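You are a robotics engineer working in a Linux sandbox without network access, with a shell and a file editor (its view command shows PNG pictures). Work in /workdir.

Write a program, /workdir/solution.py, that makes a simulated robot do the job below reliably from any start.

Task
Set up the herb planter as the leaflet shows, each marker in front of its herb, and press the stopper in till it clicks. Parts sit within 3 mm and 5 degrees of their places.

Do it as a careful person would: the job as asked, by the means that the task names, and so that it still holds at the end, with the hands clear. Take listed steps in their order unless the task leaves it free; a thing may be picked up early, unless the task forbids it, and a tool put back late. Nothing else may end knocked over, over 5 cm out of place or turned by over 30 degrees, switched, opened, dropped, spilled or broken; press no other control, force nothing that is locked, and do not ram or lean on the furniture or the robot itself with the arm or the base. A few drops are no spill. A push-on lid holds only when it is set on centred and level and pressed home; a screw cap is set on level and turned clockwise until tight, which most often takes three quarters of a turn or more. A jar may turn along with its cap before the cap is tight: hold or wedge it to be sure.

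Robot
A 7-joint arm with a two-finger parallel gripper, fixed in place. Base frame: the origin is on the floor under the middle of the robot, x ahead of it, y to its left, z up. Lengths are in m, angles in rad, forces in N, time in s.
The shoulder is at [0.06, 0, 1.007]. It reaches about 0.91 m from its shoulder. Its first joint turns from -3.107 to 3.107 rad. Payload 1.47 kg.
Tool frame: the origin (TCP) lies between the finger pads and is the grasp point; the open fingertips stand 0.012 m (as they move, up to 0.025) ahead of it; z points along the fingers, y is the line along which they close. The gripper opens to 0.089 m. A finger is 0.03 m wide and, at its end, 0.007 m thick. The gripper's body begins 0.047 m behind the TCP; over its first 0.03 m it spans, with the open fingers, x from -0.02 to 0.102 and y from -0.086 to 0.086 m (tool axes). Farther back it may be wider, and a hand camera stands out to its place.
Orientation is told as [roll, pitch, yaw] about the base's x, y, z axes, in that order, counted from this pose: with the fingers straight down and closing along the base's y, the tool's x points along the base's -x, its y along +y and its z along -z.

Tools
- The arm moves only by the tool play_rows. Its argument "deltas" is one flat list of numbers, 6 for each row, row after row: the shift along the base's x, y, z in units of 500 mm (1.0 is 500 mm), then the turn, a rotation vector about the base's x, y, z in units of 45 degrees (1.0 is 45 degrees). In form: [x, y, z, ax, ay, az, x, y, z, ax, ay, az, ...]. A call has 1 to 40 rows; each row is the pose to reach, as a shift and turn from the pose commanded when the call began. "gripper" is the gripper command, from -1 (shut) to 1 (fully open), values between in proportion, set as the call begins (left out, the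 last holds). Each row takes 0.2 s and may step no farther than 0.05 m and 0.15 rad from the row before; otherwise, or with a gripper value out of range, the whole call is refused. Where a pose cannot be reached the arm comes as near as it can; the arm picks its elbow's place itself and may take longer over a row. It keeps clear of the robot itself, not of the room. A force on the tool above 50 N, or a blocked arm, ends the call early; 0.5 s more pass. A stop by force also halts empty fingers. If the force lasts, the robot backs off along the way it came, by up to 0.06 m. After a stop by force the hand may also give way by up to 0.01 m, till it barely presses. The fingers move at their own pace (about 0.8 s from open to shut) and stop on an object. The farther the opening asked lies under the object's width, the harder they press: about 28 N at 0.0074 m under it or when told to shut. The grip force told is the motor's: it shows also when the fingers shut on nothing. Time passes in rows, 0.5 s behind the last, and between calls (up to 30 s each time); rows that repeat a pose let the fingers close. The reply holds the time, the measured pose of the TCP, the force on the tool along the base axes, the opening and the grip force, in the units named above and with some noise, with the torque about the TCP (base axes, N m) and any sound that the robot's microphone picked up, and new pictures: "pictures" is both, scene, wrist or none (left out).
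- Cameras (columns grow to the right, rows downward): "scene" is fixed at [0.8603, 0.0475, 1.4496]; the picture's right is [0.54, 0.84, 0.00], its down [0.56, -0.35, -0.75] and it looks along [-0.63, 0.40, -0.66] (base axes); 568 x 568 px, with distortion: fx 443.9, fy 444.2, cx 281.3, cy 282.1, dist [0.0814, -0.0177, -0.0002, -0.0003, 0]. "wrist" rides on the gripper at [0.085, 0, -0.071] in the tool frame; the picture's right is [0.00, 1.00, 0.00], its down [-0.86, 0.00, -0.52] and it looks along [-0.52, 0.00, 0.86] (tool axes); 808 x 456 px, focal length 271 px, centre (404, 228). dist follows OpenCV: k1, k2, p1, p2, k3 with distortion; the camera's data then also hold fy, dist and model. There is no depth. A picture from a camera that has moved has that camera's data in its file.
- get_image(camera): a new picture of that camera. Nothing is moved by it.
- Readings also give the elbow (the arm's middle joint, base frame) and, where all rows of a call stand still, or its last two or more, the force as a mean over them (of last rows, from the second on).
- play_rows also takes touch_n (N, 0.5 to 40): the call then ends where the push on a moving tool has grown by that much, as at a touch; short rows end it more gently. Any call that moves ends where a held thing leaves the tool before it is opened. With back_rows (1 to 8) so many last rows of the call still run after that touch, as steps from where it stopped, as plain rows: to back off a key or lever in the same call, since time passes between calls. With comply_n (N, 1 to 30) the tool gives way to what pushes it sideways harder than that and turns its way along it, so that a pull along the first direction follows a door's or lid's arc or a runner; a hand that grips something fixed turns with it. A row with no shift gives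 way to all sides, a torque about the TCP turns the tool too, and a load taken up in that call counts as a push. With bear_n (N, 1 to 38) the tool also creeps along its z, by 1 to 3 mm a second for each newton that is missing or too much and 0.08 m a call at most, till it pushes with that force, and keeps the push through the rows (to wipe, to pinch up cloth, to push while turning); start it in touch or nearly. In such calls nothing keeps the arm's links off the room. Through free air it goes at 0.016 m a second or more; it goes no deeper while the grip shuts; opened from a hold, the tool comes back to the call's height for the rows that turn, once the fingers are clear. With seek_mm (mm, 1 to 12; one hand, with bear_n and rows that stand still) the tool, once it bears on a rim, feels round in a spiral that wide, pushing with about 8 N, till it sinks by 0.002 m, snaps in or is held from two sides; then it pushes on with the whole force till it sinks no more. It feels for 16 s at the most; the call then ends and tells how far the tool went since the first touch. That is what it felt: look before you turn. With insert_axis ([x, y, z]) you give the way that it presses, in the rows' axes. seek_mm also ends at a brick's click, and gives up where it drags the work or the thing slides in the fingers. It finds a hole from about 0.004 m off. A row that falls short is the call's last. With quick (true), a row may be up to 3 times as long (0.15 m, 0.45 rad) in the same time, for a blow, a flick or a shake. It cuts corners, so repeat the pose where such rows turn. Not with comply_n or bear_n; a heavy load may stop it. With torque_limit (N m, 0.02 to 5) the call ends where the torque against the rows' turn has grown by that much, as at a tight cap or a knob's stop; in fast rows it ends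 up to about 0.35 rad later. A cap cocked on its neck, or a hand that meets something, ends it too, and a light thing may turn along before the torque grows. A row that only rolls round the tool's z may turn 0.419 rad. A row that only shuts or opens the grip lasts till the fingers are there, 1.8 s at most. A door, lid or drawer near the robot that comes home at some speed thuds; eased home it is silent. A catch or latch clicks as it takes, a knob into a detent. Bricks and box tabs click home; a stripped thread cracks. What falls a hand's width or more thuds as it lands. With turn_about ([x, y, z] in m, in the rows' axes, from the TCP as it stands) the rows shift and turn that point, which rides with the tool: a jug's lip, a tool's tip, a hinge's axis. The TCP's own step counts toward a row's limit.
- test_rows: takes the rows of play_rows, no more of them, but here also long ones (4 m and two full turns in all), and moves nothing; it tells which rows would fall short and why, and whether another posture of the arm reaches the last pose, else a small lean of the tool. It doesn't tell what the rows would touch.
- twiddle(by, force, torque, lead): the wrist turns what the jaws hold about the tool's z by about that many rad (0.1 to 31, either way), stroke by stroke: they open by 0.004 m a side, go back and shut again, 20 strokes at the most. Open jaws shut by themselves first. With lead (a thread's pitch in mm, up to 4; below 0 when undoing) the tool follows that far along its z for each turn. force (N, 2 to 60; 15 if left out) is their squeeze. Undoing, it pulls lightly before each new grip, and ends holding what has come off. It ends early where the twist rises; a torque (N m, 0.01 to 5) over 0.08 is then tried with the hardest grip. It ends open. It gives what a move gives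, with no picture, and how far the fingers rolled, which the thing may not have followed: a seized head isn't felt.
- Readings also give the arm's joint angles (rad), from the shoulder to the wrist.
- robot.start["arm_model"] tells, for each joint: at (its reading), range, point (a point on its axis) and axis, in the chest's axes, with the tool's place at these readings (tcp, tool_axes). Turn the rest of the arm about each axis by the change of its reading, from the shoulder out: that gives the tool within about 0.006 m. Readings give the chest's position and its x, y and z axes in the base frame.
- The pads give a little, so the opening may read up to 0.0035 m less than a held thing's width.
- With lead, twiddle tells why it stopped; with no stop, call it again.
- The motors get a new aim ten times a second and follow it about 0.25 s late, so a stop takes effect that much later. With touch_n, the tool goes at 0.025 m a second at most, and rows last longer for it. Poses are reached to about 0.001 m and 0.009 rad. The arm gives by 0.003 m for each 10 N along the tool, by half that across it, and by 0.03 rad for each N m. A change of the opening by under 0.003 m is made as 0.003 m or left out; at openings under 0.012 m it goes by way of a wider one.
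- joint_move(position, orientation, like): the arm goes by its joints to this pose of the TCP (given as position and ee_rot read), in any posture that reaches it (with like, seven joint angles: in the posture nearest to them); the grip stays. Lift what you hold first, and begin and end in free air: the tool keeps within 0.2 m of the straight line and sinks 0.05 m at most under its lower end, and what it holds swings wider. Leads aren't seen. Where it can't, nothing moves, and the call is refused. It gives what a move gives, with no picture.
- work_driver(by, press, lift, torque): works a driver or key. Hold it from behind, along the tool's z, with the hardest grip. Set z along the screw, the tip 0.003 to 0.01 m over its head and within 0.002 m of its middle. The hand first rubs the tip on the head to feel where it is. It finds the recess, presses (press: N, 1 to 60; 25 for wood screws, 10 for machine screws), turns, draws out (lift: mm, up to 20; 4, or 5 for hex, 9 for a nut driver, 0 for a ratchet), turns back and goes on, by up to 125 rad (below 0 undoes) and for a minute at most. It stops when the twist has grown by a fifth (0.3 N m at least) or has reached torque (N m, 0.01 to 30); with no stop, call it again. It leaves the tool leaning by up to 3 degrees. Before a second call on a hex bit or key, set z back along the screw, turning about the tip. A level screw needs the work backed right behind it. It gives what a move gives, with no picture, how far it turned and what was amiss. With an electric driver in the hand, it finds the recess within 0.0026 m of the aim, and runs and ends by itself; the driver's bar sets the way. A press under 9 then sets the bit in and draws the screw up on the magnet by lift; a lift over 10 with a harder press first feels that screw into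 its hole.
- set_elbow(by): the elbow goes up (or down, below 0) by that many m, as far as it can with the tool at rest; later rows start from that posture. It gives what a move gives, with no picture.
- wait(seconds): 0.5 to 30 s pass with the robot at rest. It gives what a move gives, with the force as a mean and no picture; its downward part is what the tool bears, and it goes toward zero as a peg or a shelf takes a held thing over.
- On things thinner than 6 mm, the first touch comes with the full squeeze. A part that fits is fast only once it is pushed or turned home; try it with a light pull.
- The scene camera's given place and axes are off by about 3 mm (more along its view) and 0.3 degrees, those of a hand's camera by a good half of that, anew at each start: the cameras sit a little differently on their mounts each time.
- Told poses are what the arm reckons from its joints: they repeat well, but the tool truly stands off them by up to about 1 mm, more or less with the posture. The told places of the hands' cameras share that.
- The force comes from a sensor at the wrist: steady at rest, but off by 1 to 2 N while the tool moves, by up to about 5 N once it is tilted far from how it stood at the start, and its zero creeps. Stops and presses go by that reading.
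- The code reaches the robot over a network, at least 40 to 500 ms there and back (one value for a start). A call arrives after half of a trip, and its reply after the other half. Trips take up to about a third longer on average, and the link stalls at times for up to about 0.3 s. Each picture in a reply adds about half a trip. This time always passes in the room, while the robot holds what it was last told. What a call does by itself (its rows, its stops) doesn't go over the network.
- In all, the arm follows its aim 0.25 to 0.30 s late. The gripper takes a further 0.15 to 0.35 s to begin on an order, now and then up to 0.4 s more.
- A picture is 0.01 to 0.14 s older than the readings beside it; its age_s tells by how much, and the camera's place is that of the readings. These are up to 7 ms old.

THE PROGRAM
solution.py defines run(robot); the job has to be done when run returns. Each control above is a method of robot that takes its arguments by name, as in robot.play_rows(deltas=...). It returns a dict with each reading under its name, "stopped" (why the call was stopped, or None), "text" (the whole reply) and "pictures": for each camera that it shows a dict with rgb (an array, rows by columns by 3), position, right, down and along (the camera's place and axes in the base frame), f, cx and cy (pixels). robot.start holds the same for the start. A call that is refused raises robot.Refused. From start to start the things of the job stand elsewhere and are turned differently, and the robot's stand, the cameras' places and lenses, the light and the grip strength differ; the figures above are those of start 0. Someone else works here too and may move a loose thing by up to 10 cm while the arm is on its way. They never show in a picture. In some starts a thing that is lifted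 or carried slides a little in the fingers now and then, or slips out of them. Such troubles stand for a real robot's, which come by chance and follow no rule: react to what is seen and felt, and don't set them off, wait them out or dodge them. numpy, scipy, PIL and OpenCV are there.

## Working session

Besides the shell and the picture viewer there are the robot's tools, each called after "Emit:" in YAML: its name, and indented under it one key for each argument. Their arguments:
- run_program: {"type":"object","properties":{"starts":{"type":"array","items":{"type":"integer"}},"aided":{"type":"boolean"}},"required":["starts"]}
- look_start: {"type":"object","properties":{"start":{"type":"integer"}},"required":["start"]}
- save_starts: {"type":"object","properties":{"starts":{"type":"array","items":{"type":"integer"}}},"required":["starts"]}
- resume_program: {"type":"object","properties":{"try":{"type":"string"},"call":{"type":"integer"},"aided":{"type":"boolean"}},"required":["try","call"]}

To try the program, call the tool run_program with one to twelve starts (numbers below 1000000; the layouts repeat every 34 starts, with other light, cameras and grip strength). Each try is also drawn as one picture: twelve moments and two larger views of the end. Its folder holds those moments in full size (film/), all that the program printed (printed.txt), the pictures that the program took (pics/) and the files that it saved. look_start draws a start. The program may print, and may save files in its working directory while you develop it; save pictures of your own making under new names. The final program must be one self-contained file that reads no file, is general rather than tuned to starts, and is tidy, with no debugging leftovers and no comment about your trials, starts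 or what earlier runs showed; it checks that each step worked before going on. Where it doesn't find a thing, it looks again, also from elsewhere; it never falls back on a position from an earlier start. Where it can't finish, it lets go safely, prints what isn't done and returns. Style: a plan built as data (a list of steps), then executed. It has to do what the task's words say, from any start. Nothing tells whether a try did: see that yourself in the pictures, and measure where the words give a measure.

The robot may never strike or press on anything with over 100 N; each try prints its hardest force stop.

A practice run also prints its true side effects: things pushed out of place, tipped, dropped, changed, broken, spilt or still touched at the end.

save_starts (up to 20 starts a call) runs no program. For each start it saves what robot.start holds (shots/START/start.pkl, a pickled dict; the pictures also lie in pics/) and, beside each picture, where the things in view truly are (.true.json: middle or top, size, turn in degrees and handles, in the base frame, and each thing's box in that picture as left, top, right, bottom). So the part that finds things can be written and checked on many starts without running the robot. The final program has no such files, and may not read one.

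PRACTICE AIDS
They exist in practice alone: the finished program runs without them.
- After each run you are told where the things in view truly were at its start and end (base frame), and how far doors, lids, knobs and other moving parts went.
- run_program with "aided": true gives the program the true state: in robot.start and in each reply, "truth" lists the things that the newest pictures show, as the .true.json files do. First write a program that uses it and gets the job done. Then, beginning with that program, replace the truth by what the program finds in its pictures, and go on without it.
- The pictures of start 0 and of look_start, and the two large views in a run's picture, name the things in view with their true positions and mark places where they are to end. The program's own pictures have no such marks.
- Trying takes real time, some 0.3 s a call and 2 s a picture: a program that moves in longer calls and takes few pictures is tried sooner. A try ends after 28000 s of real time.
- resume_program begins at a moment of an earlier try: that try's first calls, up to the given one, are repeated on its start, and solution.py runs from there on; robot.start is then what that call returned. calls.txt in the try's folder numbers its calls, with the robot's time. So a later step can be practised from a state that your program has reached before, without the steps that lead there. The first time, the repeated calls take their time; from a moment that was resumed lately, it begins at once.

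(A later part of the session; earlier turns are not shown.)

```bash
cd /workdir; cat src/a_head.py src/b_models.py
```

```text
"""Assembles the herb planter in the order of its leaflet.

Every part has a small edge model.  Parts are found by matching those models to the colours in the
pictures, and located finely by fitting the edges.  Each step of PLAN is then done in the same way:
find the part, grip it, measure how it sits in the fingers and where its seat is, lower it under force
control, let go and check the result.  Lengths are in m, angles in rad, poses are 4 x 4 matrices.
"""
from contextlib import suppress
from dataclasses import dataclass, field, replace
from functools import cached_property, lru_cache, partial, reduce
from itertools import compress
from operator import itemgetter

import cv2
import numpy as np
from scipy.spatial.transform import Rotation

TABLE_Z = 0.74
UP = np.array([0.0, 0.0, 1.0])
by_score = itemgetter(0)


# ---------------------------------------------------------------- geometry

def pose(shift=(0, 0, 0), turn=(0, 0, 0)):
    """The pose with this position and this rotation vector."""
    T = np.eye(4)
    T[:3, :3] = Rotation.from_rotvec(np.array(turn, float)).as_matrix()
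    T[:3, 3] = shift
    return T


def yawed(angle):
    return pose(turn=(0, 0, angle))


def pitched(angle):
    return pose(turn=(0, angle, 0))


def raised(T, height):
    return pose((0, 0, height)) @ T


def inverse(T):
    return np.linalg.inv(T)


def apply(T, points):
    return np.asarray(points, float) @ T[:3, :3].T + T[:3, 3]


def turn_of(T):
    return Rotation.from_matrix(T[:3, :3]).as_rotvec()


def heading_of(T):
    """The turn about the vertical that best describes where a pose's y points."""
    return np.arctan2(-T[0, 1], T[1, 1])


def lean_of(T):
    """The angle between a pose's z and the vertical."""
    return np.arccos(np.clip(T[2, 2], -1, 1))


def wrap(angle):
    return (angle + np.pi) % (2 * np.pi) - np.pi


def norm(vectors):
    return np.sqrt(np.einsum('...i,...i', vectors, vectors))


def apart(A, B):
    return norm(A[:3, 3] - B[:3, 3])


@dataclass
class Solid:
    """A box, or a cylinder along z, for the clearance and line-of-sight tests."""
    frame: np.ndarray
    half: np.ndarray
    round: bool = False

    def at(self, T):
        return Solid(T @ self.frame, self.half, self.round)

    @cached_property
    def bounds(self):
        """The least and the greatest x, y and z."""
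        reach = np.abs(self.frame[:3, :3]) @ self.half
        return np.array([self.frame[:3, 3] - reach, self.frame[:3, 3] + reach])

    def local(self, points):
        return (points - self.frame[:3, 3]) @ self.frame[:3, :3]

    def distance(self, points):
        x, y, z = np.abs(self.local(points)).T
        a, b, c = self.half
        out = np.array([np.sqrt(x * x + y * y) - a, z - c] if self.round else [x - a, y - b, z - c])
        return (np.sqrt((np.maximum(out, 0) ** 2).sum(0)) + np.minimum(out.max(0), 0)).T

    def surface(self, spacing):
        """Points spread over the faces."""
        ticks = [np.linspace(-h, h, int(np.ceil(2 * h / spacing)) + 1) for h in self.half]
        p = np.stack(np.meshgrid(*ticks), -1).reshape(-1, 3)
        p = p[(np.abs(p) > self.half - 1e-9).any(1)]
        if self.round:
            p[:, :2] *= (np.abs(p[:, :2]).max(1) / (norm(p[:, :2]) + 1e-12))[:, None]
        return apply(self.frame, p)

    def hides(self, eye, points, margin):
        """Which points have this solid, grown by margin, between them and the eye."""
        start, half = self.local(eye), self.half + margin
        ray = self.local(points) - start + 1e-12
        a, b = (-half - start) / ray, (half - start) / ray
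        enter, leave = reduce(np.maximum, np.minimum(a, b).T).T, reduce(np.minimum, np.maximum(a, b).T).T
        if self.round:
            square = (ray[..., :2] ** 2).sum(-1)
            middle = -(ray[..., :2] @ start[:2]) / square
            spread = middle ** 2 - (start[:2] @ start[:2] - half[0] ** 2) / square
            root = np.sqrt(np.maximum(spread, 0))
            enter, leave = np.maximum(enter, middle - root), np.minimum(leave, middle + root)
        return (enter < leave) & (enter < 1) & (leave > 0)


def box(length, width, z0, z1, x=0.0, y=0.0):
    return Solid(pose((x, y, (z0 + z1) / 2)), np.array([length, width, abs(z1 - z0)]) / 2)


def cylinder(radius, z0, z1, x=0.0, y=0.0):
    return Solid(pose((x, y, (z0 + z1) / 2)), np.array([radius, radius, (z1 - z0) / 2]), True)


def placed(solids, T):
    return [solid.at(T) for solid in solids]


def extent(solids):
    """The heights of the lowest and of the highest point."""
    heights = np.concatenate([solid.surface(0.01)[:, 2] for solid in solids])
    return heights.min(), heights.max()


def nearby(solids, points, within):
    """The solids that come near the box around these points."""
    columns, bounds = points.T.copy(), np.reshape([solid.bounds for solid in solids], (-1, 2, 3))
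    return compress(solids, ((bounds[:, 0] < columns.max(1) + within) & (bounds[:, 1] > columns.min(1) - within)).all(1))


def gaps(points, solids, within=0.03):
    """How near the points come to each solid; those that stay farther off than `within` may be left out."""
    return np.array([within] + [solid.distance(points).min() for solid in nearby(solids, points, within)])


def unhidden(eye, points, solids, margin=0.0):
    seen = np.ones(points.shape[:-1], bool)
    for solid in nearby(solids, np.vstack([eye, points.reshape(-1, 3)]), 2 * margin):
        seen &= ~solid.hides(eye, points, margin)
    return seen
# ---------------------------------------------------------------- the parts
# An edge sample is a row of 13 numbers: its point, its direction, the normals of the two faces that
# meet there, and whether it also shows as a crease (else only where it is part of the outline).

def edge_rows(points, along, first, second, crease):
    columns = [np.broadcast_to(np.asarray(c, float), points.shape) for c in (points, along, first, second)]
    return np.hstack(columns + [np.full((len(points), 1), float(crease))])


def spokes(count, phase=0.0):
    angles = (np.arange(count) + phase) * 2 * np.pi / count
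    return np.stack([np.cos(angles), np.sin(angles), 0 * angles], 1)


def ring(radius, z, face, count=32, centre=(0, 0), hole=False, crease=False):
    """A circular edge of a top (face 1) or bottom (face -1) face."""
    out = spokes(count)
    return edge_rows(out * radius + (*centre, z), np.cross(UP, out), face * UP, -out if hole else out, crease)


def flank(radius, z0, z1, levels):
    """The straight outlines of a cylinder."""
    return np.vstack([edge_rows(spokes(48) * radius + z * UP, UP, spokes(48, -0.5), spokes(48, 0.5), False)
                      for z in np.linspace(z0, z1, levels)])


def border(length, width, z, face, counts, inset, centre=(0, 0), hole=False, crease=False):
    """The four edges of a rectangular face, without its corners."""
    rows = []
    for side, out in enumerate(spokes(4)):
        along = np.cross(UP, out)
        reach, span = ((length, width), (width, length))[side % 2]
        steps = np.linspace(inset - span / 2, span / 2 - inset, counts[1 - side % 2])[:, None]
        rows.append(edge_rows(out * reach / 2 + steps * along + (*centre, z), along, face * UP,
                              -out if hole else out, crease))
    return np.vstack(rows)


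def corners(length, width, z0, z1, levels):
    """The four upright edges of a box."""
    heights = np.linspace(z0, z1, levels)[:, None] * UP
    return np.vstack([edge_rows(heights + (x * length / 2, y * width / 2, 0), UP, (x, 0, 0), (0, y, 0), False)
                      for x in (-1, 1) for y in (-1, 1)])


def rounded(rows, radius):
    """The same square edges, rounded off."""
    def normal(angle):
        return np.cos(angle) * rows[:, 6:9] + np.sin(angle) * rows[:, 9:12]

    centres = rows[:, :3] - radius * (rows[:, 6:9] + rows[:, 9:12])
    return np.vstack([edge_rows(centres + radius * normal(a), rows[:, 3:6], normal(a - np.pi / 12),
                                normal(a + np.pi / 12), False) for a in np.radians((15, 45, 75))])


def column(radius, z0, z1):
    return np.vstack([spokes(4, k / 2) * radius + z * UP for k, z in enumerate(np.linspace(z0, z1, 3))])


@dataclass
class Model:
    """A part in its own frame: z up, the origin under its middle."""
    colour: str
    outline: np.ndarray                  # edges of the body that has this colour
    solids: list
    details: np.ndarray = None           # further edges, for the fine fit
    spots: list = field(default_factory=list)    # (points, colour, whether it is expected there)
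    hollow: bool = False                 # the spots mark holes, which show only from above
    anchor: tuple = (0, 0, 0)            # a point that shows the colour
    symmetry: int = 0                    # equal positions in a full turn; 0 for a round part
    probe: float = 0.003                 # how far to each side of an edge colours are sampled
    shading: float = 1.0                 # weight of brightness against hue in an edge
    likeness: float = 0.4                # the least colour score that counts as a match

    @property
    def edges(self):
        return self.outline if self.details is None else np.vstack([self.outline, self.details])

    @property
    def size(self):
        """How far the part reaches from its anchor."""
        return norm(self.edges[:, :3] - self.anchor).max()


CUP_HOLES = [(-0.095, 0.012), (-0.025, 0.012), (0.045, 0.012)]
MARKER_SLOTS = [(x, -0.040) for x, _ in CUP_HOLES]
FILLER_HOLE, FLOAT_HOLE, TAB = (0.106, -0.024), (0.106, 0.030), (0.010, 0.050)

PLANTER = Model(
    'green', rounded(np.vstack([border(0.270, 0.115, 0.065, 1, (30, 14), 0.012),
                                border(0.270, 0.115, 0, -1, (30, 14), 0.012)]), 0.002),
    [box(0.270, 0.004, 0, 0.065, y=side * 0.0555) for side in (-1, 1)]
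    + [box(0.004, 0.115, 0, 0.065, x=side * 0.133) for side in (-1, 1)]
    + [box(0.270, 0.115, 0, 0.0045), cylinder(0.0152, 0, 0.0175, *FLOAT_HOLE)],
    anchor=(0, 0, 0.05), symmetry=2, probe=0.008, shading=0.15, likeness=0.7)
DECK = Model(
    'white', np.vstack([border(0.270, 0.115, 0.013, 1, (30, 14), 0.010, crease=True)]
                       + [ring(0.024, 0.013, 1, 32, c, hole=True, crease=True) for c in CUP_HOLES]),
    [box(0.270, 0.115, 0.007, 0.013), box(0.260, 0.105, 0, 0.007), box(0.032, 0.008, 0.013, 0.034, *TAB)],
    details=np.vstack([border(0.270, 0.115, 0.007, -1, (30, 14), 0.010),
                       ring(0.0125, 0.013, 1, 24, FILLER_HOLE, hole=True, crease=True),
                       ring(0.0049, 0.013, 1, 12, FLOAT_HOLE, hole=True, crease=True)]
                      + [border(0.013, 0.005, 0.013, 1, (4, 2), 0.0015, c, hole=True, crease=True)
                         for c in MARKER_SLOTS]),
    spots=[(np.array([(*c, 0.013) for c in CUP_HOLES + [FILLER_HOLE]]), 'white', False)],
    hollow=True, anchor=(-0.06, -0.022, 0.013), symmetry=1, probe=0.008, likeness=0.6)
FLOAT = Model(
    'pale', np.vstack([ring(0.011, 0.020, 1, crease=True), ring(0.0107, 0.0007, -1), flank(0.011, 0.004, 0.016, 3)]),
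    [cylinder(0.011, 0, 0.020), cylinder(0.003, 0.020, 0.089)],
    details=flank(0.003, 0.028, 0.084, 14), spots=[(column(0, 0.04, 0.08), 'red', True)],
    anchor=(0, 0, 0.016))
CUP = Model(
    'black', np.vstack([ring(0.0274, 0.052, 1, 48, crease=True), ring(0.0278, 0.040, -1), ring(0.0214, 0.0008, -1),
                        flank(0.0279, 0.043, 0.049, 2), flank(0.0234, 0.008, 0.035, 6)]),
    [cylinder(0.023, 0, 0.040), cylinder(0.0275, 0.040, 0.052)],
    details=ring(0.0205, 0.052, 1, hole=True, crease=True), spots=[(column(0.008, 0.050, 0.052), 'shade', True)],
    hollow=True, anchor=(0, 0, 0.045), probe=0.004, likeness=0.35)
NECK = Model(
    'grey', np.vstack([ring(0.0167, 0.0245, 1, 40, crease=True), ring(0.0168, 0.010, -1),
                       flank(0.0168, 0.013, 0.022, 3)]),
    [cylinder(0.0113, 0, 0.010), cylinder(0.0168, 0.010, 0.025)],
    details=np.vstack([ring(0.0091, 0.0245, 1, hole=True, crease=True), ring(0.011, 0, -1, 24)]),
    spots=[(column(0.003, 0.024, 0.025), 'dim', True), (spokes(12) * 0.013 + 0.025 * UP, 'dim', False)],
    hollow=True, anchor=(0.012, 0, 0.025))
STOPPER = Model(
    'orange', np.vstack([ring(0.0158, 0.017, 1, 40), ring(0.016, 0.006, -1), flank(0.016, 0.008, 0.015, 3)]),
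    [cylinder(0.008, 0, 0.006), cylinder(0.016, 0.006, 0.019)],
    details=np.vstack([ring(0.0141, 0.019, 1, crease=True), ring(0.0078, 0, -1, 24)]), anchor=(0, 0, 0.015))


def seedling(leaves):
    return Model(
        'brown', np.vstack([ring(0.0177, 0.0025, -1), flank(0.018, 0.005, 0.053, 10)]),
        [cylinder(0.018, 0, 0.058), cylinder(0.019, 0.064, 0.102)], details=ring(0.018, 0.058, 1, crease=True),
        spots=[(column(0.004, 0.070, 0.084), leaves, True)], anchor=(0, 0, 0.025), probe=0.005, likeness=0.18)


def marker(colour):
    foot = border(0.0396, 0.0065, 0.0143, -1, (16, 3), 0.0015)
    return Model(
        colour, np.vstack([border(0.0394, 0.0061, 0.036, 1, (12, 3), 0.0015, crease=True),
                           foot[np.abs(foot[:, 0]) > 0.007], corners(0.0397, 0.0067, 0.017, 0.033, 5)]),
        [box(0.011, 0.003, 0, 0.014), box(0.040, 0.007, 0.014, 0.036)],
        details=np.vstack([border(0.0115, 0.0026, 0, -1, (5, 1), 0.0015), corners(0.0118, 0.003, 0.003, 0.010, 4)]),
        anchor=(0, 0, 0.033), symmetry=2, probe=0.0025, shading=0.4, likeness=0.25)


def leaflet():
    """The leaning card; its origin is the middle of its foot, and it faces along -y."""
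    face = pose(turn=(np.radians(62), 0, 0)) @ pose((0, 0.15, 0))
    rows = border(0.42, 0.30, 0, 1, (24, 16), 0.01, crease=True)
    rows = rows[rows[:, 1] < 0.05]
    turned = [rows[:, k:k + 3] @ face[:3, :3].T for k in (3, 6, 9)]
    return Model(
        'paper', np.hstack([apply(face, rows[:, :3]), *turned, rows[:, 12:]]),
        [box(0.42, 0.30, -0.10, 0).at(face)],
        spots=[(np.array([(x, -0.012, 0) for x in np.linspace(-0.2, 0.2, 15)]), 'table', True)],
        anchor=(0, 0.004, 0.008), symmetry=1, probe=0.012, likeness=0.35)


LEAFLET = leaflet()
HOLDER = box(0.040, 0.070, -0.004, 0.014)        # a marker's share of the bar that it comes in
```

```bash
cd /workdir; cat src/c_vision.py
```

```text
# ---------------------------------------------------------------- pictures
# Colours are boxes in (log R/G, log B/G, log brightness), all counted from the table's own colour.

COLOURS = {
    'table': ((-0.09, 0.07), (-0.07, 0.10), (-1.2, 1.0)),
    'green': ((-0.10, 0.11), (-0.34, -0.13), (-1.0, 1.2)),
    'white': ((0.10, 0.25), (-0.25, -0.08), (0.2, 3.0)),
    'paper': ((0.08, 0.28), (-0.28, -0.07), (-0.6, 3.0)),
    'pale': ((0.09, 0.33), (-0.25, -0.07), (-0.5, 3.0)),
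    'grey': ((0.05, 0.19), (-0.14, -0.02), (-1.1, 0.6)),
    'black': ((0.00, 0.22), (-0.16, 0.03), (-4.0, -0.3)),
    'shade': ((-1.0, 1.0), (-1.0, 1.0), (-4.0, -1.2)),
    'dim': ((-0.1, 0.3), (-0.25, 0.1), (-4.0, -0.65)),
    'brown': ((0.18, 0.48), (-0.42, -0.14), (-2.4, -0.25)),
    'red': ((0.50, 2.00), (-0.35, 0.15), (-1.5, 0.6)),
    'orange': ((0.50, 1.10), (-1.30, -0.42), (-1.2, 0.8)),
    'blue': ((-0.40, 0.03), (0.13, 0.60), (-1.4, 0.5)),
    'purple': ((0.30, 0.80), (0.06, 0.60), (-1.2, 0.6)),
    'yellow': ((0.15, 0.50), (-1.60, -0.68), (-1.4, 0.8)),
    'dark leaves': ((-0.25, 0.04), (-0.55, -0.13), (-1.8, -0.1)),
    'purple leaves': ((0.30, 0.85), (-0.02, 0.45), (-2.0, -0.2)),
    'golden leaves': ((0.00, 0.22), (-1.20, -0.40), (-1.4, 0.6)),
}
GAMMA = 2.2


def log_colours(rgb):
    logs = np.log(cv2.GaussianBlur(rgb.astype(np.float32), (0, 0), 0.9) + 6)
    return np.stack([logs[..., 0] - logs[..., 1], logs[..., 2] - logs[..., 1], logs.mean(2)], -1)


def table_tint(rgb):
    """The table's colour in an overview: it is the bluest large area."""
    pixels = log_colours(rgb)[::4, ::4].reshape(-1, 3)
    pixels = pixels[pixels[:, 2] > 3.7]
    blueness = pixels[:, 1] - pixels[:, 0]
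    return np.median(pixels[blueness > np.percentile(blueness, 95) - 0.1], 0)


def camera_pose(picture):
    axes = np.transpose([picture[name] for name in ('right', 'down', 'along')])
    return pose(picture['position'], Rotation.from_matrix(axes).as_rotvec())


class View:
    """One picture, with its camera and the solids that stand in front of the scene."""

    def __init__(self, picture, tint, screens=()):
        self.lens = picture
        self.told = self.camera = camera_pose(picture)
        self.screens = list(screens)
        self.image = cv2.GaussianBlur(picture['rgb'].astype(np.float32) ** GAMMA, (0, 0), 0.7)
        self.size = np.array(self.image.shape[1::-1])
        self.colours = log_colours(picture['rgb']) - tint.astype(np.float32)
        table = norm(self.colours[::4, ::4, :2]) < 0.06
        if table.mean() > 0.03:
            self.colours[..., 2] -= np.median(self.colours[::4, ::4, 2][table])
        self.masks = {}

    @property
    def eye(self):
        return self.camera[:3, 3]

    def mask(self, colour):
        if colour not in self.masks:
            low, high = np.transpose(COLOURS[colour])
            self.masks[colour] = cv2.inRange(self.colours, low, high) > 0
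        return self.masks[colour]

    def project(self, points, camera=None):
        camera = self.camera if camera is None else camera
        local = (points - camera[:3, 3]) @ camera[:3, :3]
        xy = local[..., :2] / np.maximum(local[..., 2:], 1e-4)
        lens = self.lens
        if 'dist' in lens:
            square = np.minimum((xy ** 2).sum(-1, keepdims=True), 2.0)
            xy = xy * (1 + square * (lens['dist'][0] + square * lens['dist'][1]))
        return xy * (lens['f'], lens.get('fy', lens['f'])) + (lens['cx'], lens['cy'])

    def framed(self, pixels, margin=1):
        return ((pixels > margin) & (pixels < self.size - 1 - margin)).all(-1)

    def sees(self, points, others=(), margin=0.0015):
        return self.framed(self.project(points), 4) & unhidden(self.eye, points, [*self.screens, *others], margin)

    def shows(self, points, colour):
        """For each point: whether it has this colour, and whether it is in the picture at all."""
        pixels = self.project(points)
        u, v = np.moveaxis(np.clip(pixels + 0.5, 0, self.size - 1).astype(int), -1, 0)
        return self.mask(colour)[v, u], self.framed(pixels) & self.open[v, u]

    @property
    def open(self):
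        """The pixels that no screen covers."""
        if 'open' not in self.masks:
            mask = np.ones(self.image.shape[:2], np.uint8)
            for solid in self.screens:
                pixels = self.project(solid.surface(0.02))
                cv2.fillConvexPoly(mask, cv2.convexHull(np.clip(pixels, -3e4, 3e4).astype(np.int32)), 0)
            self.masks['open'] = mask > 0
        return self.masks['open']

    def edge_offsets(self, pixels, normals, reach, shading):
        """How far along each normal the clearest edge lies (pixels), and how clear it is."""
        steps = np.arange(-reach - 1, reach + 1.01, 0.25)
        lines = pixels[:, None] + steps[:, None] * normals[:, None]
        beside = normals[:, None, ::-1] * (-1, 1)
        values = sum(cv2.remap(self.image, (lines + k * beside).astype(np.float32), None, cv2.INTER_LINEAR)
                     for k in (-1.2, 0, 1.2)) / 3
        change, level = values[:, 4:] - values[:, :-4], values[:, 2:-2] + 1
        hue = level.mean(1, keepdims=True) / norm(level.mean(1))[:, None, None]
        bright = (change * hue).sum(-1)
        strength = np.hypot(shading * bright, 2.5 * norm(change - bright[..., None] * hue))
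        clarity = strength / (GAMMA * norm(level) * (1 + 40 / norm(level ** (1 / GAMMA))))
        before, here, after = strength[:, :-2], strength[:, 1:-1], strength[:, 2:]
        peaks = np.where((here >= before) & (here > after), clarity[:, 1:-1], 0)
        steps = steps[3:-3]
        best = np.arange(len(pixels)), np.argmax(peaks * (1 - 0.5 * (steps / steps[-1]) ** 2), 1)
        bend = np.minimum(before - 2 * here + after, -1e-9)[best]
        return steps[best[1]] + np.clip(0.125 * (before - after)[best] / bend, -0.2, 0.2), peaks[best]


# ---------------------------------------------------------------- finding parts by colour

def colour_scores(views, model, attitude, places, probe, others=(), samples=70, doubt=0.15):
    """How well the model, in this attitude at each of these places, matches the colours (1 at best)."""
    rows = model.outline[::1 + len(model.outline) // (8 * samples)]
    point, first, second = (rows[:, k:k + 3] @ attitude[:3, :3].T for k in (0, 6, 9))
    out = (first + second) / norm(first + second)[:, None]
    total, weight = np.zeros(len(places)), np.zeros(len(places))
    for view in views:
        towards = view.eye - places
        front = [towards @ n.T > (n * point).sum(1) for n in (first, second)]
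        rim = front[0] ^ front[1]
        used = np.flatnonzero(rim.any(0))
        if not len(used):
            continue
        used = used[::1 + len(used) // samples]
        groups = [(point[used] - probe * out[used], model.colour, True, rim[:, used]),
                  (point[used] + probe * out[used], model.colour, False, rim[:, used])]
        if not model.hollow or lean_of(attitude) < 0.3:
            groups += [(spots @ attitude[:3, :3].T, colour, wanted, np.ones((1, len(spots)), bool))
                       for spots, colour, wanted in model.spots]
        score, cover = 1.0, 1.0
        for points, colour, wanted, counted in groups:
            found, seen = view.shows(places[:, None] + points, colour)
            seen = seen & counted
            score = score * ((found == wanted) & seen).sum(1) / np.maximum(seen.sum(1), 1)
            cover = np.minimum(cover, seen.sum(1) / np.maximum(counted.sum(1), 1))
        trust = cover ** 3 * (towards[:, 2] / norm(towards)) ** 2 / norm(towards)
        trust *= unhidden(view.eye, places + attitude[:3, :3] @ model.anchor, others)
        total += trust * score
        weight += trust
    return total / (weight + doubt)


def grid(centre, radius, step):
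    """Level places around a centre."""
    steps = np.arange(-np.ceil(radius / step), np.ceil(radius / step) + 1) * step
    offsets = np.stack(np.meshgrid(steps, steps, [0.0]), -1).reshape(-1, 3)
    return centre + offsets[norm(offsets) <= radius + step / 2]


def distinct(matches, spacing=0.03):
    """The matches (score, pose), best first, without those that lie close to a better one."""
    kept = []
    for score, T in sorted(matches, key=by_score, reverse=True):
        if all(apart(T, other) > spacing for _, other in kept):
            kept.append((score, T))
    return kept


def search(views, model, rest, centre, radius, count=1, others=()):
    """The best matches (score, pose) of a part that rests like `rest`, within a radius of centre."""
    size = norm(model.outline[:, :3] @ rest[:2, :3].T).max()
    symmetry = model.symmetry if lean_of(rest) < 0.1 else 1
    step = 1.5 * model.probe
    turns = int(np.ceil(2 * np.pi / symmetry * size / (1.5 * step))) if symmetry else 1
    stride = 2 * np.pi / max(symmetry, 1) / turns
    anchor = apply(rest, model.anchor)
    seeds = grid(np.array([centre[0], centre[1], anchor[2]]), radius + norm(anchor[:2] - rest[:2, 3]), step)
    votes = np.sum([(found & seen, seen) for found, seen in (v.shows(seeds, model.colour) for v in views)], 0)
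    seeds = seeds[votes[0] > 0.3 * votes[1]]
    seeds = seeds[np.any([unhidden(view.eye, seeds, others) for view in views], 0)]
    matches = []
    for angle in np.arange(turns) * stride if len(seeds) else ():
        attitude = yawed(angle) @ rest
        places = seeds - attitude[:3, :3] @ model.anchor
        if len(places) > 300:
            places = places[np.argsort(-colour_scores(views, model, attitude, places, model.probe, (), 12))[:200]]
        scores = colour_scores(views, model, attitude, places, model.probe, others)
        for _ in range(count + 1):
            best = scores.argmax()
            matches.append((scores[best], places[best], angle))
            scores = np.where(norm(places - places[best]) < 0.03, -1, scores)
    refined = []
    for score, place, angle in sorted(matches, key=by_score, reverse=True)[:4 * count + 4]:
        for scale in (0.5, 0.25):
            places = grid(place, 2 * scale * step, scale * step)
            angles = angle + stride * scale * np.array((-1, 0, 1) if symmetry else (0,))
            scores = np.array([colour_scores(views, model, yawed(a) @ rest, places, model.probe * (0.5 + scale), others)
                               for a in angles])
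            a, p = np.unravel_index(scores.argmax(), scores.shape)
            score, place, angle = scores[a, p], places[p], angles[a]
        T = yawed(angle) @ rest
        T[:3, 3] = place
        refined.append((score, T))
    return distinct(refined)[:count]


def has_colours(views, model, T, others):
    """Whether the part's telling colour shows where it should, as far as that place is in sight."""
    points, colour = next((spot[:2] for spot in model.spots if spot[2]), ([model.anchor], model.colour))
    points = apply(T, points)
    shown = np.concatenate([view.shows(points, colour)[0][view.sees(points, others, 0)] for view in views])
    return len(shown) > 0 and shown.mean() > 0.25


def socket_contrast(view, planter):
    """How much brighter the float socket's rim is than its inside, or None where it is out of sight."""
    contrasts = []
    for centre in grid(np.array([*FLOAT_HOLE, 0.0175]), 0.002, 0.001):
        rings = apply(planter, [centre + spokes(32) * radius for radius in (0.0135, 0.0100)])
        if view.sees(rings, placed(PLANTER.solids[:4], planter), 0).mean() < 0.95:
            return None
        light = cv2.remap(view.colours[..., 2], view.project(rings).astype(np.float32), None, cv2.INTER_LINEAR)
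        contrasts.append((light[0] - light[1]).mean())
    return max(contrasts)


# ---------------------------------------------------------------- fitting edges

def facing_edges(eye, model, T):
    """Points and directions of the edges that a part shows to this eye."""
    rows = model.edges
    point = apply(T, rows[:, :3])
    along, first, second = (rows[:, k:k + 3] @ T[:3, :3].T for k in (3, 6, 9))
    front = [((eye - point) * n).sum(1) > 0 for n in (first, second)]
    shown = (front[0] ^ front[1]) | (front[0] & front[1] & (rows[:, 12] > 0))
    for solid in placed(model.solids, T):
        shown[shown] = ~solid.hides(eye, point[shown], 0.001) | (solid.distance(point[shown]) < 0.001)
    return point[shown], along[shown]


def measure_edges(view, model, T, others, reach):
    """Edge points, the normals of their images, where the picture has them, and how clearly."""
    point, along = facing_edges(view.eye, model, T)
    seen = view.sees(point, others)
    point, along = point[seen], along[seen]
    if not len(point):
        return point, np.zeros((0, 2)), np.zeros((0, 2)), np.zeros(0)
    pixels = view.project(point)
    tangent = view.project(point + 1e-4 * along) - pixels
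    normals = tangent[:, ::-1] * (1, -1) / (norm(tangent)[:, None] + 1e-12)
    offsets, strength = view.edge_offsets(pixels, normals, reach, model.shading)
    return point, normals, pixels + offsets[:, None] * normals, np.clip(strength / 0.02 - 0.7, 0, 1)


@dataclass
class Fit:
    pose: np.ndarray
    quality: float       # the share of the expected edge points that the pictures bear out
    points: int
    mount: np.ndarray    # correction of the camera's place on the hand


LEVEL = (0.01, 0.01, 0, 0, 0, 0.1)
FREE = (0.01, 0.01, 0.01, 0.3, 0.3, 0.3)
FIXED = (0,) * 6
FEW_POINTS = 12                  # with fewer in sight, a fit tells little
WIDE = (6, 4, 2.5, 2, 2)         # how far edges are sought in each round of a fit, in pixels


def fit(views, model, start, freedom=LEVEL, frame=None, others=(), reaches=WIDE, mount=FIXED):
    """Fits the model's edges to the views.

    freedom holds the expected shifts and turns from `start` along the axes of `frame` (level, if left
    out), and mount those of the camera.
    """
    frame = pose(start[:3, 3]) if frame is None else frame
    spread = np.array([*freedom, *mount])
    free = np.flatnonzero(spread)
    local = inverse(frame) @ start
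    x = np.zeros(12)

    def unpack(x):
        return frame @ pose(x[:3], x[3:6]) @ local, pose(x[6:9], x[9:])

    def errors(x, data):
        T, shift = unpack(x)
        return np.concatenate([((view.project(apply(T, point), camera @ shift) - found) * normals).sum(1)
                               for view, camera, (point, normals, found, _) in zip(views, cameras, data)])

    cameras = [view.camera for view in views]
    for reach in reaches:
        T, shift = unpack(x)
        data = []
        for view, camera in zip(views, cameras):
            view.camera = camera @ shift
            point, *rest = measure_edges(view, model, T, others, reach)
            view.camera = camera
            data.append((apply(inverse(T), point), *rest))
        clear = np.concatenate([d[3] for d in data])
        error = errors(x, data)
        slopes = np.transpose([(errors(x + 1e-5 * np.eye(12)[k], data) - error) / 1e-5 for k in free])
        step = np.zeros(len(free))
        for _ in range(8 if len(free) else 0):
            weight = clear / (1 + ((error + slopes @ step) / (0.2 * reach + 0.1)) ** 2)
            step = -np.linalg.solve(slopes.T * weight @ slopes + np.diag(spread[free] ** -2),
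                                    slopes.T @ (weight * error) + x[free] / spread[free] ** 2)
        x[free] += step
    T, shift = unpack(x)
    tolerance = np.concatenate([0.5 + 0.0003 * view.lens['f'] / norm(apply(T, d[0]) - view.eye) for view, d in zip(views, data)])
    quality = (clear * (np.abs(errors(x, data)) < tolerance)).sum() / max(len(clear), 1)
    return Fit(T, quality, len(clear), shift)


def equivalent(model, T, like):
    """Of the poses in which the part looks the same as in T, the one nearest to `like`."""
    relative = inverse(T) @ like
    spin = np.arctan2(relative[1, 0] - relative[0, 1], relative[0, 0] + relative[1, 1])
    if model.symmetry:
        spin = np.round(spin * model.symmetry / (2 * np.pi)) * 2 * np.pi / model.symmetry
    return T @ yawed(spin)


def likeness_of(views, model, T):
    return colour_scores(views, model, T, T[None, :3, 3], model.probe, doubt=1e-6)[0] / model.likeness


def recognise(views, model, guess, radius, others=(), freedom=LEVEL):
    """The fit of a part that rests like its guessed pose and within a radius of it, or None."""
    def in_place(seen):
        return apart(seen.pose, guess) < 0.0025

    def merit(seen):
        return seen.quality + 0.12 * in_place(seen)

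    best = max((fit(views, model, guess, freedom, others=others, reaches=r) for r in ((2.5, 2, 2), WIDE)), key=merit)
    if best.quality > 0.75 and best.points >= 24:
        return best
    if best.points < FEW_POINTS and has_colours(views, model, guess, others):
        return replace(best, pose=guess)
    fits = [best] + [fit(views, model, equivalent(model, T, guess), freedom, others=others)
                     for score, T in search(views, model, guess, guess[:3, 3], radius, 2, others)
                     if score > 0.5 * model.likeness]
    return max((seen for seen in fits if seen.quality > 0.5 and seen.points >= FEW_POINTS
                and (in_place(seen) or likeness_of(views, model, seen.pose) > 0.7)), key=merit, default=None)


def identify(views, model, anchor, others):
    """The fit of a part in any attitude whose anchor is near this point, or None.  Needs views from several sides."""
    matches = []
    for tilt in (0,) if model is DECK else np.radians((0, 30, 60, 90, 120, 180)):
        attitude = pose(turn=(tilt, 0, 0))
        for rise in model.probe * np.arange(-3, 4):
            rest = raised(attitude, anchor[2] + rise - apply(attitude, model.anchor)[2])
            matches += search(views, model, rest, anchor, 0.025, 1, others)
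    fits = [fit(views, model, T, FREE, others=others, reaches=(9, *WIDE))
            for _, T in sorted(matches, key=by_score, reverse=True)[:10]]
    fits = [(seen.quality + 0.1 * likeness_of(views, model, seen.pose), seen) for seen in fits
            if seen.quality > 0.5 and seen.points >= 30 and likeness_of(views, model, seen.pose) > 0.5]
    return max(fits, key=by_score, default=(0, None))[1]
```

```bash
cd /workdir; cat src/d_arm.py src/e_plan.py
```

```text
# ---------------------------------------------------------------- the hand and the arm

CAMERA = pose((0.085, 0, -0.0705)) @ pitched(-np.arcsin(0.5166)) @ yawed(np.pi / 2)
WRIST = pose((0, 0, -0.25))
DOWN = pitched(np.pi)
FULL_OPENING = 0.089
SHOULDER = np.array([0.06, 0.0])
LOW_ELBOW = 1.15
HIGHEST = TABLE_Z + 0.37         # for the TCP
ROBOT_SOLIDS = [cylinder(0.075, 0.6, 1.1, *SHOULDER), cylinder(0.035, 0.6, 1.8, -0.10, 0.17)]


class Trouble(Exception):
    """Something did not go as it should; the step may be tried again."""


def fingertip(opening):
    """How far the fingertips stand ahead of the TCP."""
    return np.interp(opening, (0, 0.0175, 0.031, 0.045, 0.058, 0.071, 0.089),
                     (0.0245, 0.0254, 0.025, 0.0237, 0.0216, 0.0185, 0.0124))


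def finger_solids(opening):
    """The fingers, their links and the palm, in the tool frame."""
    tip, solids = fingertip(opening), [box(0.042, 0.09, -0.075, -0.047)]
    for thickness, near, far in ((0.0075, 0, 0.018), (0.013, 0.018, 0.039), (0.021, 0.039, 0.052),
                                 (0.032, 0.052, 0.061), (0.046, 0.061, 0.085)):
        solids += [box(0.031, thickness, tip - far, tip - near, y=side * (opening + thickness) / 2) for side in (-1, 1)]
    return solids


@lru_cache(None)
def hand_points(opening):
    """Points on the whole hand, with its camera and the wrist, in the tool frame."""
    body = [box(0.042, 0.06, -0.105, -0.052, x=0.083), box(0.08, 0.024, -0.15, -0.08, x=0.045),
            box(0.07, 0.115, -0.12, -0.065), cylinder(0.05, -0.30, -0.12)]
    return np.vstack([s.surface(0.008) for s in finger_solids(opening)] + [s.surface(0.022) for s in body])


def in_sight(tool, points, solids):
    """The share of the points that the hand's camera would see from this pose."""
    camera = tool @ CAMERA
    local = apply(inverse(camera), points)
    framed = (np.abs(local[:, :2]) < local[:, 2:] * (1.4, 0.8)).all(1)
    return (framed & unhidden(camera[:3, 3], points, solids)).mean()


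def polar(tool):
    """Radius, bearing, height, wrist twist and lean (three numbers) of a tool pose."""
    x, y = tool[:2, 3] - SHOULDER
    bearing, heading = np.arctan2(y, x), heading_of(tool)
    lean = turn_of(yawed(-heading) @ tool @ DOWN)
    return np.array([np.hypot(x, y), bearing, tool[2, 3], wrap(bearing - heading - np.pi), *lean])


def from_polar(radius, bearing, height, twist, *lean):
    place = (*(SHOULDER + radius * np.array([np.cos(bearing), np.sin(bearing)])), height)
    return pose(place, (0, 0, bearing - twist - np.pi)) @ pose(turn=lean or (0, 0, 0)) @ DOWN


def lengths(line, shift, turn):
    """How far along a line of poses in polar form each one lies, in steps of this shift or turn."""
    d = np.diff(line, axis=0)
    shifts = np.hypot(norm(d[:, [0, 2]]), d[:, 1] * np.maximum(line[1:, 0], line[:-1, 0]))
    turns = np.maximum(np.abs(d[:, 1] - d[:, 3]) + norm(d[:, 4:]), np.abs(d[:, 3]))
    return np.r_[0, np.cumsum(np.maximum(shifts / shift, turns / turn))]


def curves(start, end):
    """Lines of poses from start to end (in polar form): the direct one, and others that swing in or out."""
    middle = (start + end) / 2
    bends = [middle] + [np.r_[radius, bearing, middle[2:]] for radius in (0.40, 0.48, 0.56, 0.64)
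                        for bearing in (start[1], middle[1], end[1])]
    for bend in bends:
        count = int(lengths(np.array([start, bend, end]), 0.015, 0.1)[-1]) + 2
        s = np.linspace(0, 1, count)[:, None]
        yield (1 - s) ** 2 * start + 2 * s * (1 - s) * bend + s ** 2 * end


class Relief:
    """The height of the tallest thing over each place of the table, with all things widened by a margin."""
    CELL, COUNT = 0.005, 500

    def __init__(self, solids, margin):
        heights = np.full((self.COUNT, self.COUNT), TABLE_Z, np.float32)
        for points in (solid.surface(0.007) for solid in solids):
            np.maximum.at(heights, self.cells(points), points[:, 2])
        size = 2 * round(margin / self.CELL) + 1
        self.heights = cv2.dilate(heights, cv2.getStructuringElement(cv2.MORPH_ELLIPSE, (size, size)))

    def cells(self, points):
        return tuple(np.clip(points[:, :2] / self.CELL + self.COUNT / 2, 0, self.COUNT - 1).astype(int).T)

    def lift(self, points, clearance, floor):
        """By how much these points must rise to stay clear of everything and above the floor."""
        return (np.maximum(self.heights[self.cells(points)] + clearance, floor) - points[:, 2]).max()


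class Chain:
    """The arm's kinematics, with the elbow kept up."""
    MOVING = [0, 1, 3, 4, 5, 6]

    def __init__(self, start):
        model, chest = start['arm_model'], np.array(start['chest position'])
        self.rest = np.array(model['at'])
        self.points = np.array(model['point']) + chest
        self.axes = np.array(model['axis']) / norm(model['axis'])[:, None]
        self.tool = pose(model['tcp'] + chest, Rotation.from_matrix(np.transpose(model['tool_axes'])).as_rotvec())

    def forward(self, joints):
        """The tool's pose, and the point and the axis of each joint."""
        turns = Rotation.from_rotvec(self.axes * (joints - self.rest)[:, None]).as_matrix()
        T, points, axes = np.eye(4), [], []
        for point, axis, turn in zip(self.points, self.axes, turns):
            points.append(T[:3, :3] @ point + T[:3, 3])
            axes.append(T[:3, :3] @ axis)
            T[:3, :3] = T[:3, :3] @ turn
            T[:3, 3] = points[-1] - T[:3, :3] @ point
        return T @ self.tool, np.array(points), np.array(axes)

    def solve(self, tool):
        _, bearing, _, twist, *_ = polar(tool)
        joints = np.array([bearing, 0.3, 0, 1.7, 0, 1.1, twist])
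        for _ in range(25):
            now, points, axes = self.forward(joints)
            error = np.r_[tool[:3, 3] - now[:3, 3], 0.3 * turn_of(tool @ inverse(now))]
            if norm(error) < 5e-4:
                return joints
            slopes = np.hstack([np.cross(axes, now[:3, 3] - points), 0.3 * axes])[self.MOVING]
            step = np.linalg.solve(slopes @ slopes.T + 1e-4 * np.eye(6), slopes @ error)
            joints[self.MOVING] += step * min(1, 0.5 / np.abs(step).max())
        return None

    def strain(self, tool):
        """0 for an easy pose, up to about 1 near a limit of the arm, infinite beyond."""
        radius = polar(tool @ WRIST)[0]
        joints = self.solve(tool) if radius > 0.5 else self.rest
        if joints is None:
            return np.inf
        loads = np.maximum([(0.95 - joints[3]) / 0.33, (0.26 - radius) / 0.1, (abs(polar(tool)[3]) - 2.1) / 0.85], 0)
        return (loads ** 2).sum() if loads.max() < 1 else np.inf


class Arm:
    """The robot's controls, in terms of tool poses."""

    def __init__(self, robot):
        self.robot = robot
        self.chain = Chain(robot.start)
        self.bias = np.zeros(3)
        self.clicked = False
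        self.take(robot.start)

    def take(self, reply):
        """Notes a reply's readings.  Positions are kept in step with the place told for the hand's camera."""
        self.tool = pose(reply['position'], Rotation.from_euler('xyz', reply['ee_rot']).as_rotvec()) @ DOWN
        picture = (reply.get('pictures') or {}).get('wrist')
        if picture:
            seen = camera_pose(picture) @ inverse(CAMERA)
            self.bias = seen[:3, 3] - self.tool[:3, 3]
            self.tool[:3, :3] = seen[:3, :3]
        self.tool[:3, 3] += self.bias
        self.opening = reply['gripper_width']
        self.joints, self.elbow = reply['joint angles'], reply['elbow'][2]
        self.clicked |= 'snap' in reply.get('text', '')
        return reply

    def call(self, control, **arguments):
        try:
            return self.take(control(**arguments))
        except self.robot.Refused as refusal:
            raise Trouble(f'a move was refused: {refusal}') from None

    @staticmethod
    def check(reply):
        if reply['stopped']:
            raise Trouble(f'a move was stopped: {reply["stopped"]}')

    def play(self, start, poses, **options):
        rows = [np.r_[(T - start)[:3, 3] / 0.5, turn_of(T @ inverse(start)) / (np.pi / 4)] for T in poses]
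        return self.call(self.robot.play_rows, deltas=np.concatenate(rows).tolist(), **options)

    def hold(self, rows=1, **options):
        return self.play(self.tool, [self.tool] * rows, **options)

    def set_opening(self, opening):
        self.hold(2, gripper=float(np.clip(2 * opening / FULL_OPENING - 1, -1, 1)))

    def follow(self, legs, pace=1.0):
        """Moves along these lines of poses (in polar form), easing into and out of each."""
        poses = [self.tool]
        for leg in map(np.array, legs):
            along = lengths(leg, 0.046 * pace, 0.135 * pace)
            if along[-1] > 0.004:
                rows = np.arange(np.ceil(along[-1]) + 2)
                marks = np.cumsum(np.minimum(np.minimum(rows + 1, len(rows) - rows), 3))
                ways = [np.interp(marks / marks[-1] * along[-1], along, column) for column in leg.T]
                poses += [from_polar(*way) for way in zip(*ways)]
        count = min(int(20 / pace), 40)
        for first in range(0, len(poses) - 1, count):
            self.check(self.play(poses[first], poses[first + 1:first + 1 + count]))
        if apart(self.tool, poses[-1]) > 0.008 or norm(turn_of(self.tool @ inverse(poses[-1]))) > 0.06:
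            raise Trouble('the arm fell short of its aim')

    def move(self, tool, pace=1.0):
        self.follow([[polar(self.tool), polar(tool)]], pace)

    def rise(self, height, step=0.012):
        """Goes straight up, gently at first."""
        shares = np.linspace(0, 1, int(np.ceil(2 * height / step)) + 2)[1:] ** 2
        self.check(self.play(self.tool, [raised(self.tool, height * s) for s in shares]))

    def lower(self, depth, force, step=0.002):
        """Goes straight down, slowly at the end, until that depth or a touch with that force."""
        depths = [depth]
        while depths[0] > step:
            depths.insert(0, max(depths[0] - step * min(1 + 0.25 * max(len(depths) - 3, 0), 4), 1e-4))
        return self.play(self.tool, [raised(self.tool, -d) for d in depths[-40:]], touch_n=force)

    def push(self, force):
        """Presses straight down, slowly, up to that force."""
        self.play(self.tool, [raised(self.tool, -0.0012 * row) for row in range(1, 33)], touch_n=force)

    def unwind(self, tool):
        """Goes to a pose in free air by the joints, into the posture with the elbow up."""
        angles = Rotation.from_matrix((tool @ DOWN)[:3, :3]).as_euler('xyz')
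        self.call(self.robot.joint_move, position=tool[:3, 3].tolist(), orientation=angles.tolist(),
                  like=self.chain.solve(tool).tolist())

    def straighten(self):
        """Brings the arm back to its usual posture, if the wrist has flipped or the elbow has sunk."""
        if self.joints[5] < 0 or abs(self.joints[4]) > 2.4:
            now = polar(self.tool)
            high = np.r_[now[:2], max(now[2], HIGHEST - 0.04), now[3:]]
            with suppress(Trouble):
                self.follow([[now, high, np.r_[min(now[0], 0.45), high[1:]]]])
            self.unwind(from_polar(0.45, now[1], HIGHEST, 0))
        elif self.elbow < LOW_ELBOW:
            self.call(self.robot.set_elbow, by=0.3)

    def route(self, goal, points, solids, floor, low):
        """The legs of a way to the goal that keeps these points of the tool clear of the solids and above a floor.

        A low way keeps as near to the table as it can, and goes round the things on it rather than over them.
        """
        start, end = polar(self.tool), polar(goal)
        for margin, clearance in ((0.02, 0.028), (0.01, 0.012)):
            relief, ways = Relief(solids, margin), []
            for line in curves(start, end):
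                needed = line[:, 2] + [relief.lift(apply(from_polar(*way), points), clearance, floor) for way in line]
                line[:, 2] = min(start[2], end[2]) if low else line[:, 2]
                along = lengths(line, 1, 6)
                line[:, 2] = np.maximum(line[:, 2], (needed - 1.5 * np.abs(along - along[:, None])).max(1))
                inwards = max(min(start[0], end[0]) - line[:, 0].min(), 0)
                cost = np.diff(along) @ (line[1:, 2] - TABLE_Z) + 0.1 * np.ptp(line[:, 2]) + 0.3 * inwards
                ways.append((cost, line))
            for _, line in sorted(ways, key=by_score):
                if line[:, 2].max() < max(HIGHEST, start[2] + 0.01) and all(
                        self.chain.strain(from_polar(*way)) < np.inf for way in line[:0:-4]):
                    return [[start, line[0]], line, [line[-1], end]]
        raise Trouble('there is no clear way for the hand')


# ---------------------------------------------------------------- the plan

TILTS = np.radians([*range(-48, 49, 6), -90, 90])


@dataclass
class Grip:
    """Where the pads take a part, in the part's frame."""
    width: float                 # of the part between the pads
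    low: float                   # the pads may touch it between these heights
    high: float
    at: tuple = (0, 0)
    turn: float = 0.0            # 0: the fingers close along the part's y
    breadth: float = 0.0         # of the faces that the pads touch
    cost: float = 0.0

    def holds(self):
        """Costs and poses of the part in the tool frame, with the tool leaning about the line that it closes along.

        A part that lies on its side needs a strong lean, and pads that reach only a little past its middle.
        """
        frame, tip = pose((*self.at, 0), (0, 0, self.turn)), fingertip(self.width)
        face = box(self.breadth + 1e-6, 1e-6, self.low, self.high).at(frame).surface(0.001)
        for tilt in TILTS:
            sin, cos = abs(np.sin(tilt)), np.cos(tilt)
            shifts = [(0, 0)]
            if 0.3 < sin < 0.8:
                shifts += [(-0.009, 0), (-0.009, -0.009 * sin / cos)]
            if sin > 0.6:
                shifts += [(0.012 * sin + 0.015 * cos - past, deeper) for past in (0.012, 0.006, 0.002)
                           for deeper in (0, 0.006)]
            for aside, deeper in shifts:
                pads = pose((np.sign(tilt) * aside, 0, self.low - deeper + 0.012 * cos + 0.015 * sin), (0, tilt, 0))
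                held = inverse(frame @ pads @ DOWN @ pose((0, 0, 0.012 - tip)))
                x, _, z = apply(held, face).T
                covered = face[(np.abs(x) < 0.0145) & (z < tip - 0.0005), 2]
                if len(covered) and np.ptp(covered) > 0.0055:
                    yield self.cost + 2.5 * abs(tilt) + 100 * (abs(aside) + max(deeper, 0)) + 0.5 * bool(aside), held


@dataclass
class Step:
    """A part and its seat, in the planter's frame: x towards the filler, y towards the deck's tab."""
    name: str
    model: Model
    seat: tuple
    depth: float                 # how far the part goes into its hole
    play: float                  # its room to each side in there
    grips: list
    rest: float = 0.0            # its height over the table as it comes
    hover: float = 0.0           # the height over the seat where it is lined up, if that is well above its hole
    host: str = None             # the earlier part that has its hole, if that part has play itself
    snaps: bool = False


HERBS = [('rosemary', 'dark leaves', 'blue'), ('basil', 'purple leaves', 'purple'), ('thyme', 'golden leaves', 'yellow')]
TAB_GRIPS = [Grip(0.008, 0.016, 0.034, TAB, turn) for turn in (0, np.pi)]
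MARKER_GRIPS = [Grip(0.040, 0.018, 0.036, turn=np.pi / 2, breadth=0.006), Grip(0.007, 0.018, 0.036, cost=1.0)]

PLAN = [
    Step('float', FLOAT, (*FLOAT_HOLE, 0.0045), 0.013, 0.0012, [Grip(0.006, 0.064, 0.088)]),
    Step('deck', DECK, (0, 0, 0.058), 0.007, 0.0016, TAB_GRIPS, hover=0.033),
    *[Step(f'{herb} cup', CUP, (*hole, 0.031), 0.040, 0.002, [Grip(0.055, 0.040, 0.052)])
      for (herb, _, _), hole in zip(HERBS, CUP_HOLES)],
    *[Step(f'{herb} seedling', seedling(leaves), (*hole, 0.035), 0.048, 0.0024, [Grip(0.036, 0.042, 0.058)])
      for (herb, leaves, _), hole in zip(HERBS, CUP_HOLES)],
    *[Step(f'{herb} marker', marker(colour), (*slot, 0.057), 0.014, 0.0008, MARKER_GRIPS, rest=0.004)
      for (herb, _, colour), slot in zip(HERBS, MARKER_SLOTS)],
    Step('filler neck', NECK, (*FILLER_HOLE, 0.061), 0.010, 0.0009, [Grip(0.034, 0.012, 0.024)]),
    Step('stopper', STOPPER, (*FILLER_HOLE, 0.080), 0.006, 0.0009, [Grip(0.032, 0.008, 0.017)],
         host='filler neck', snaps=True),
]
STEPS = {step.name: step for step in PLAN}
```

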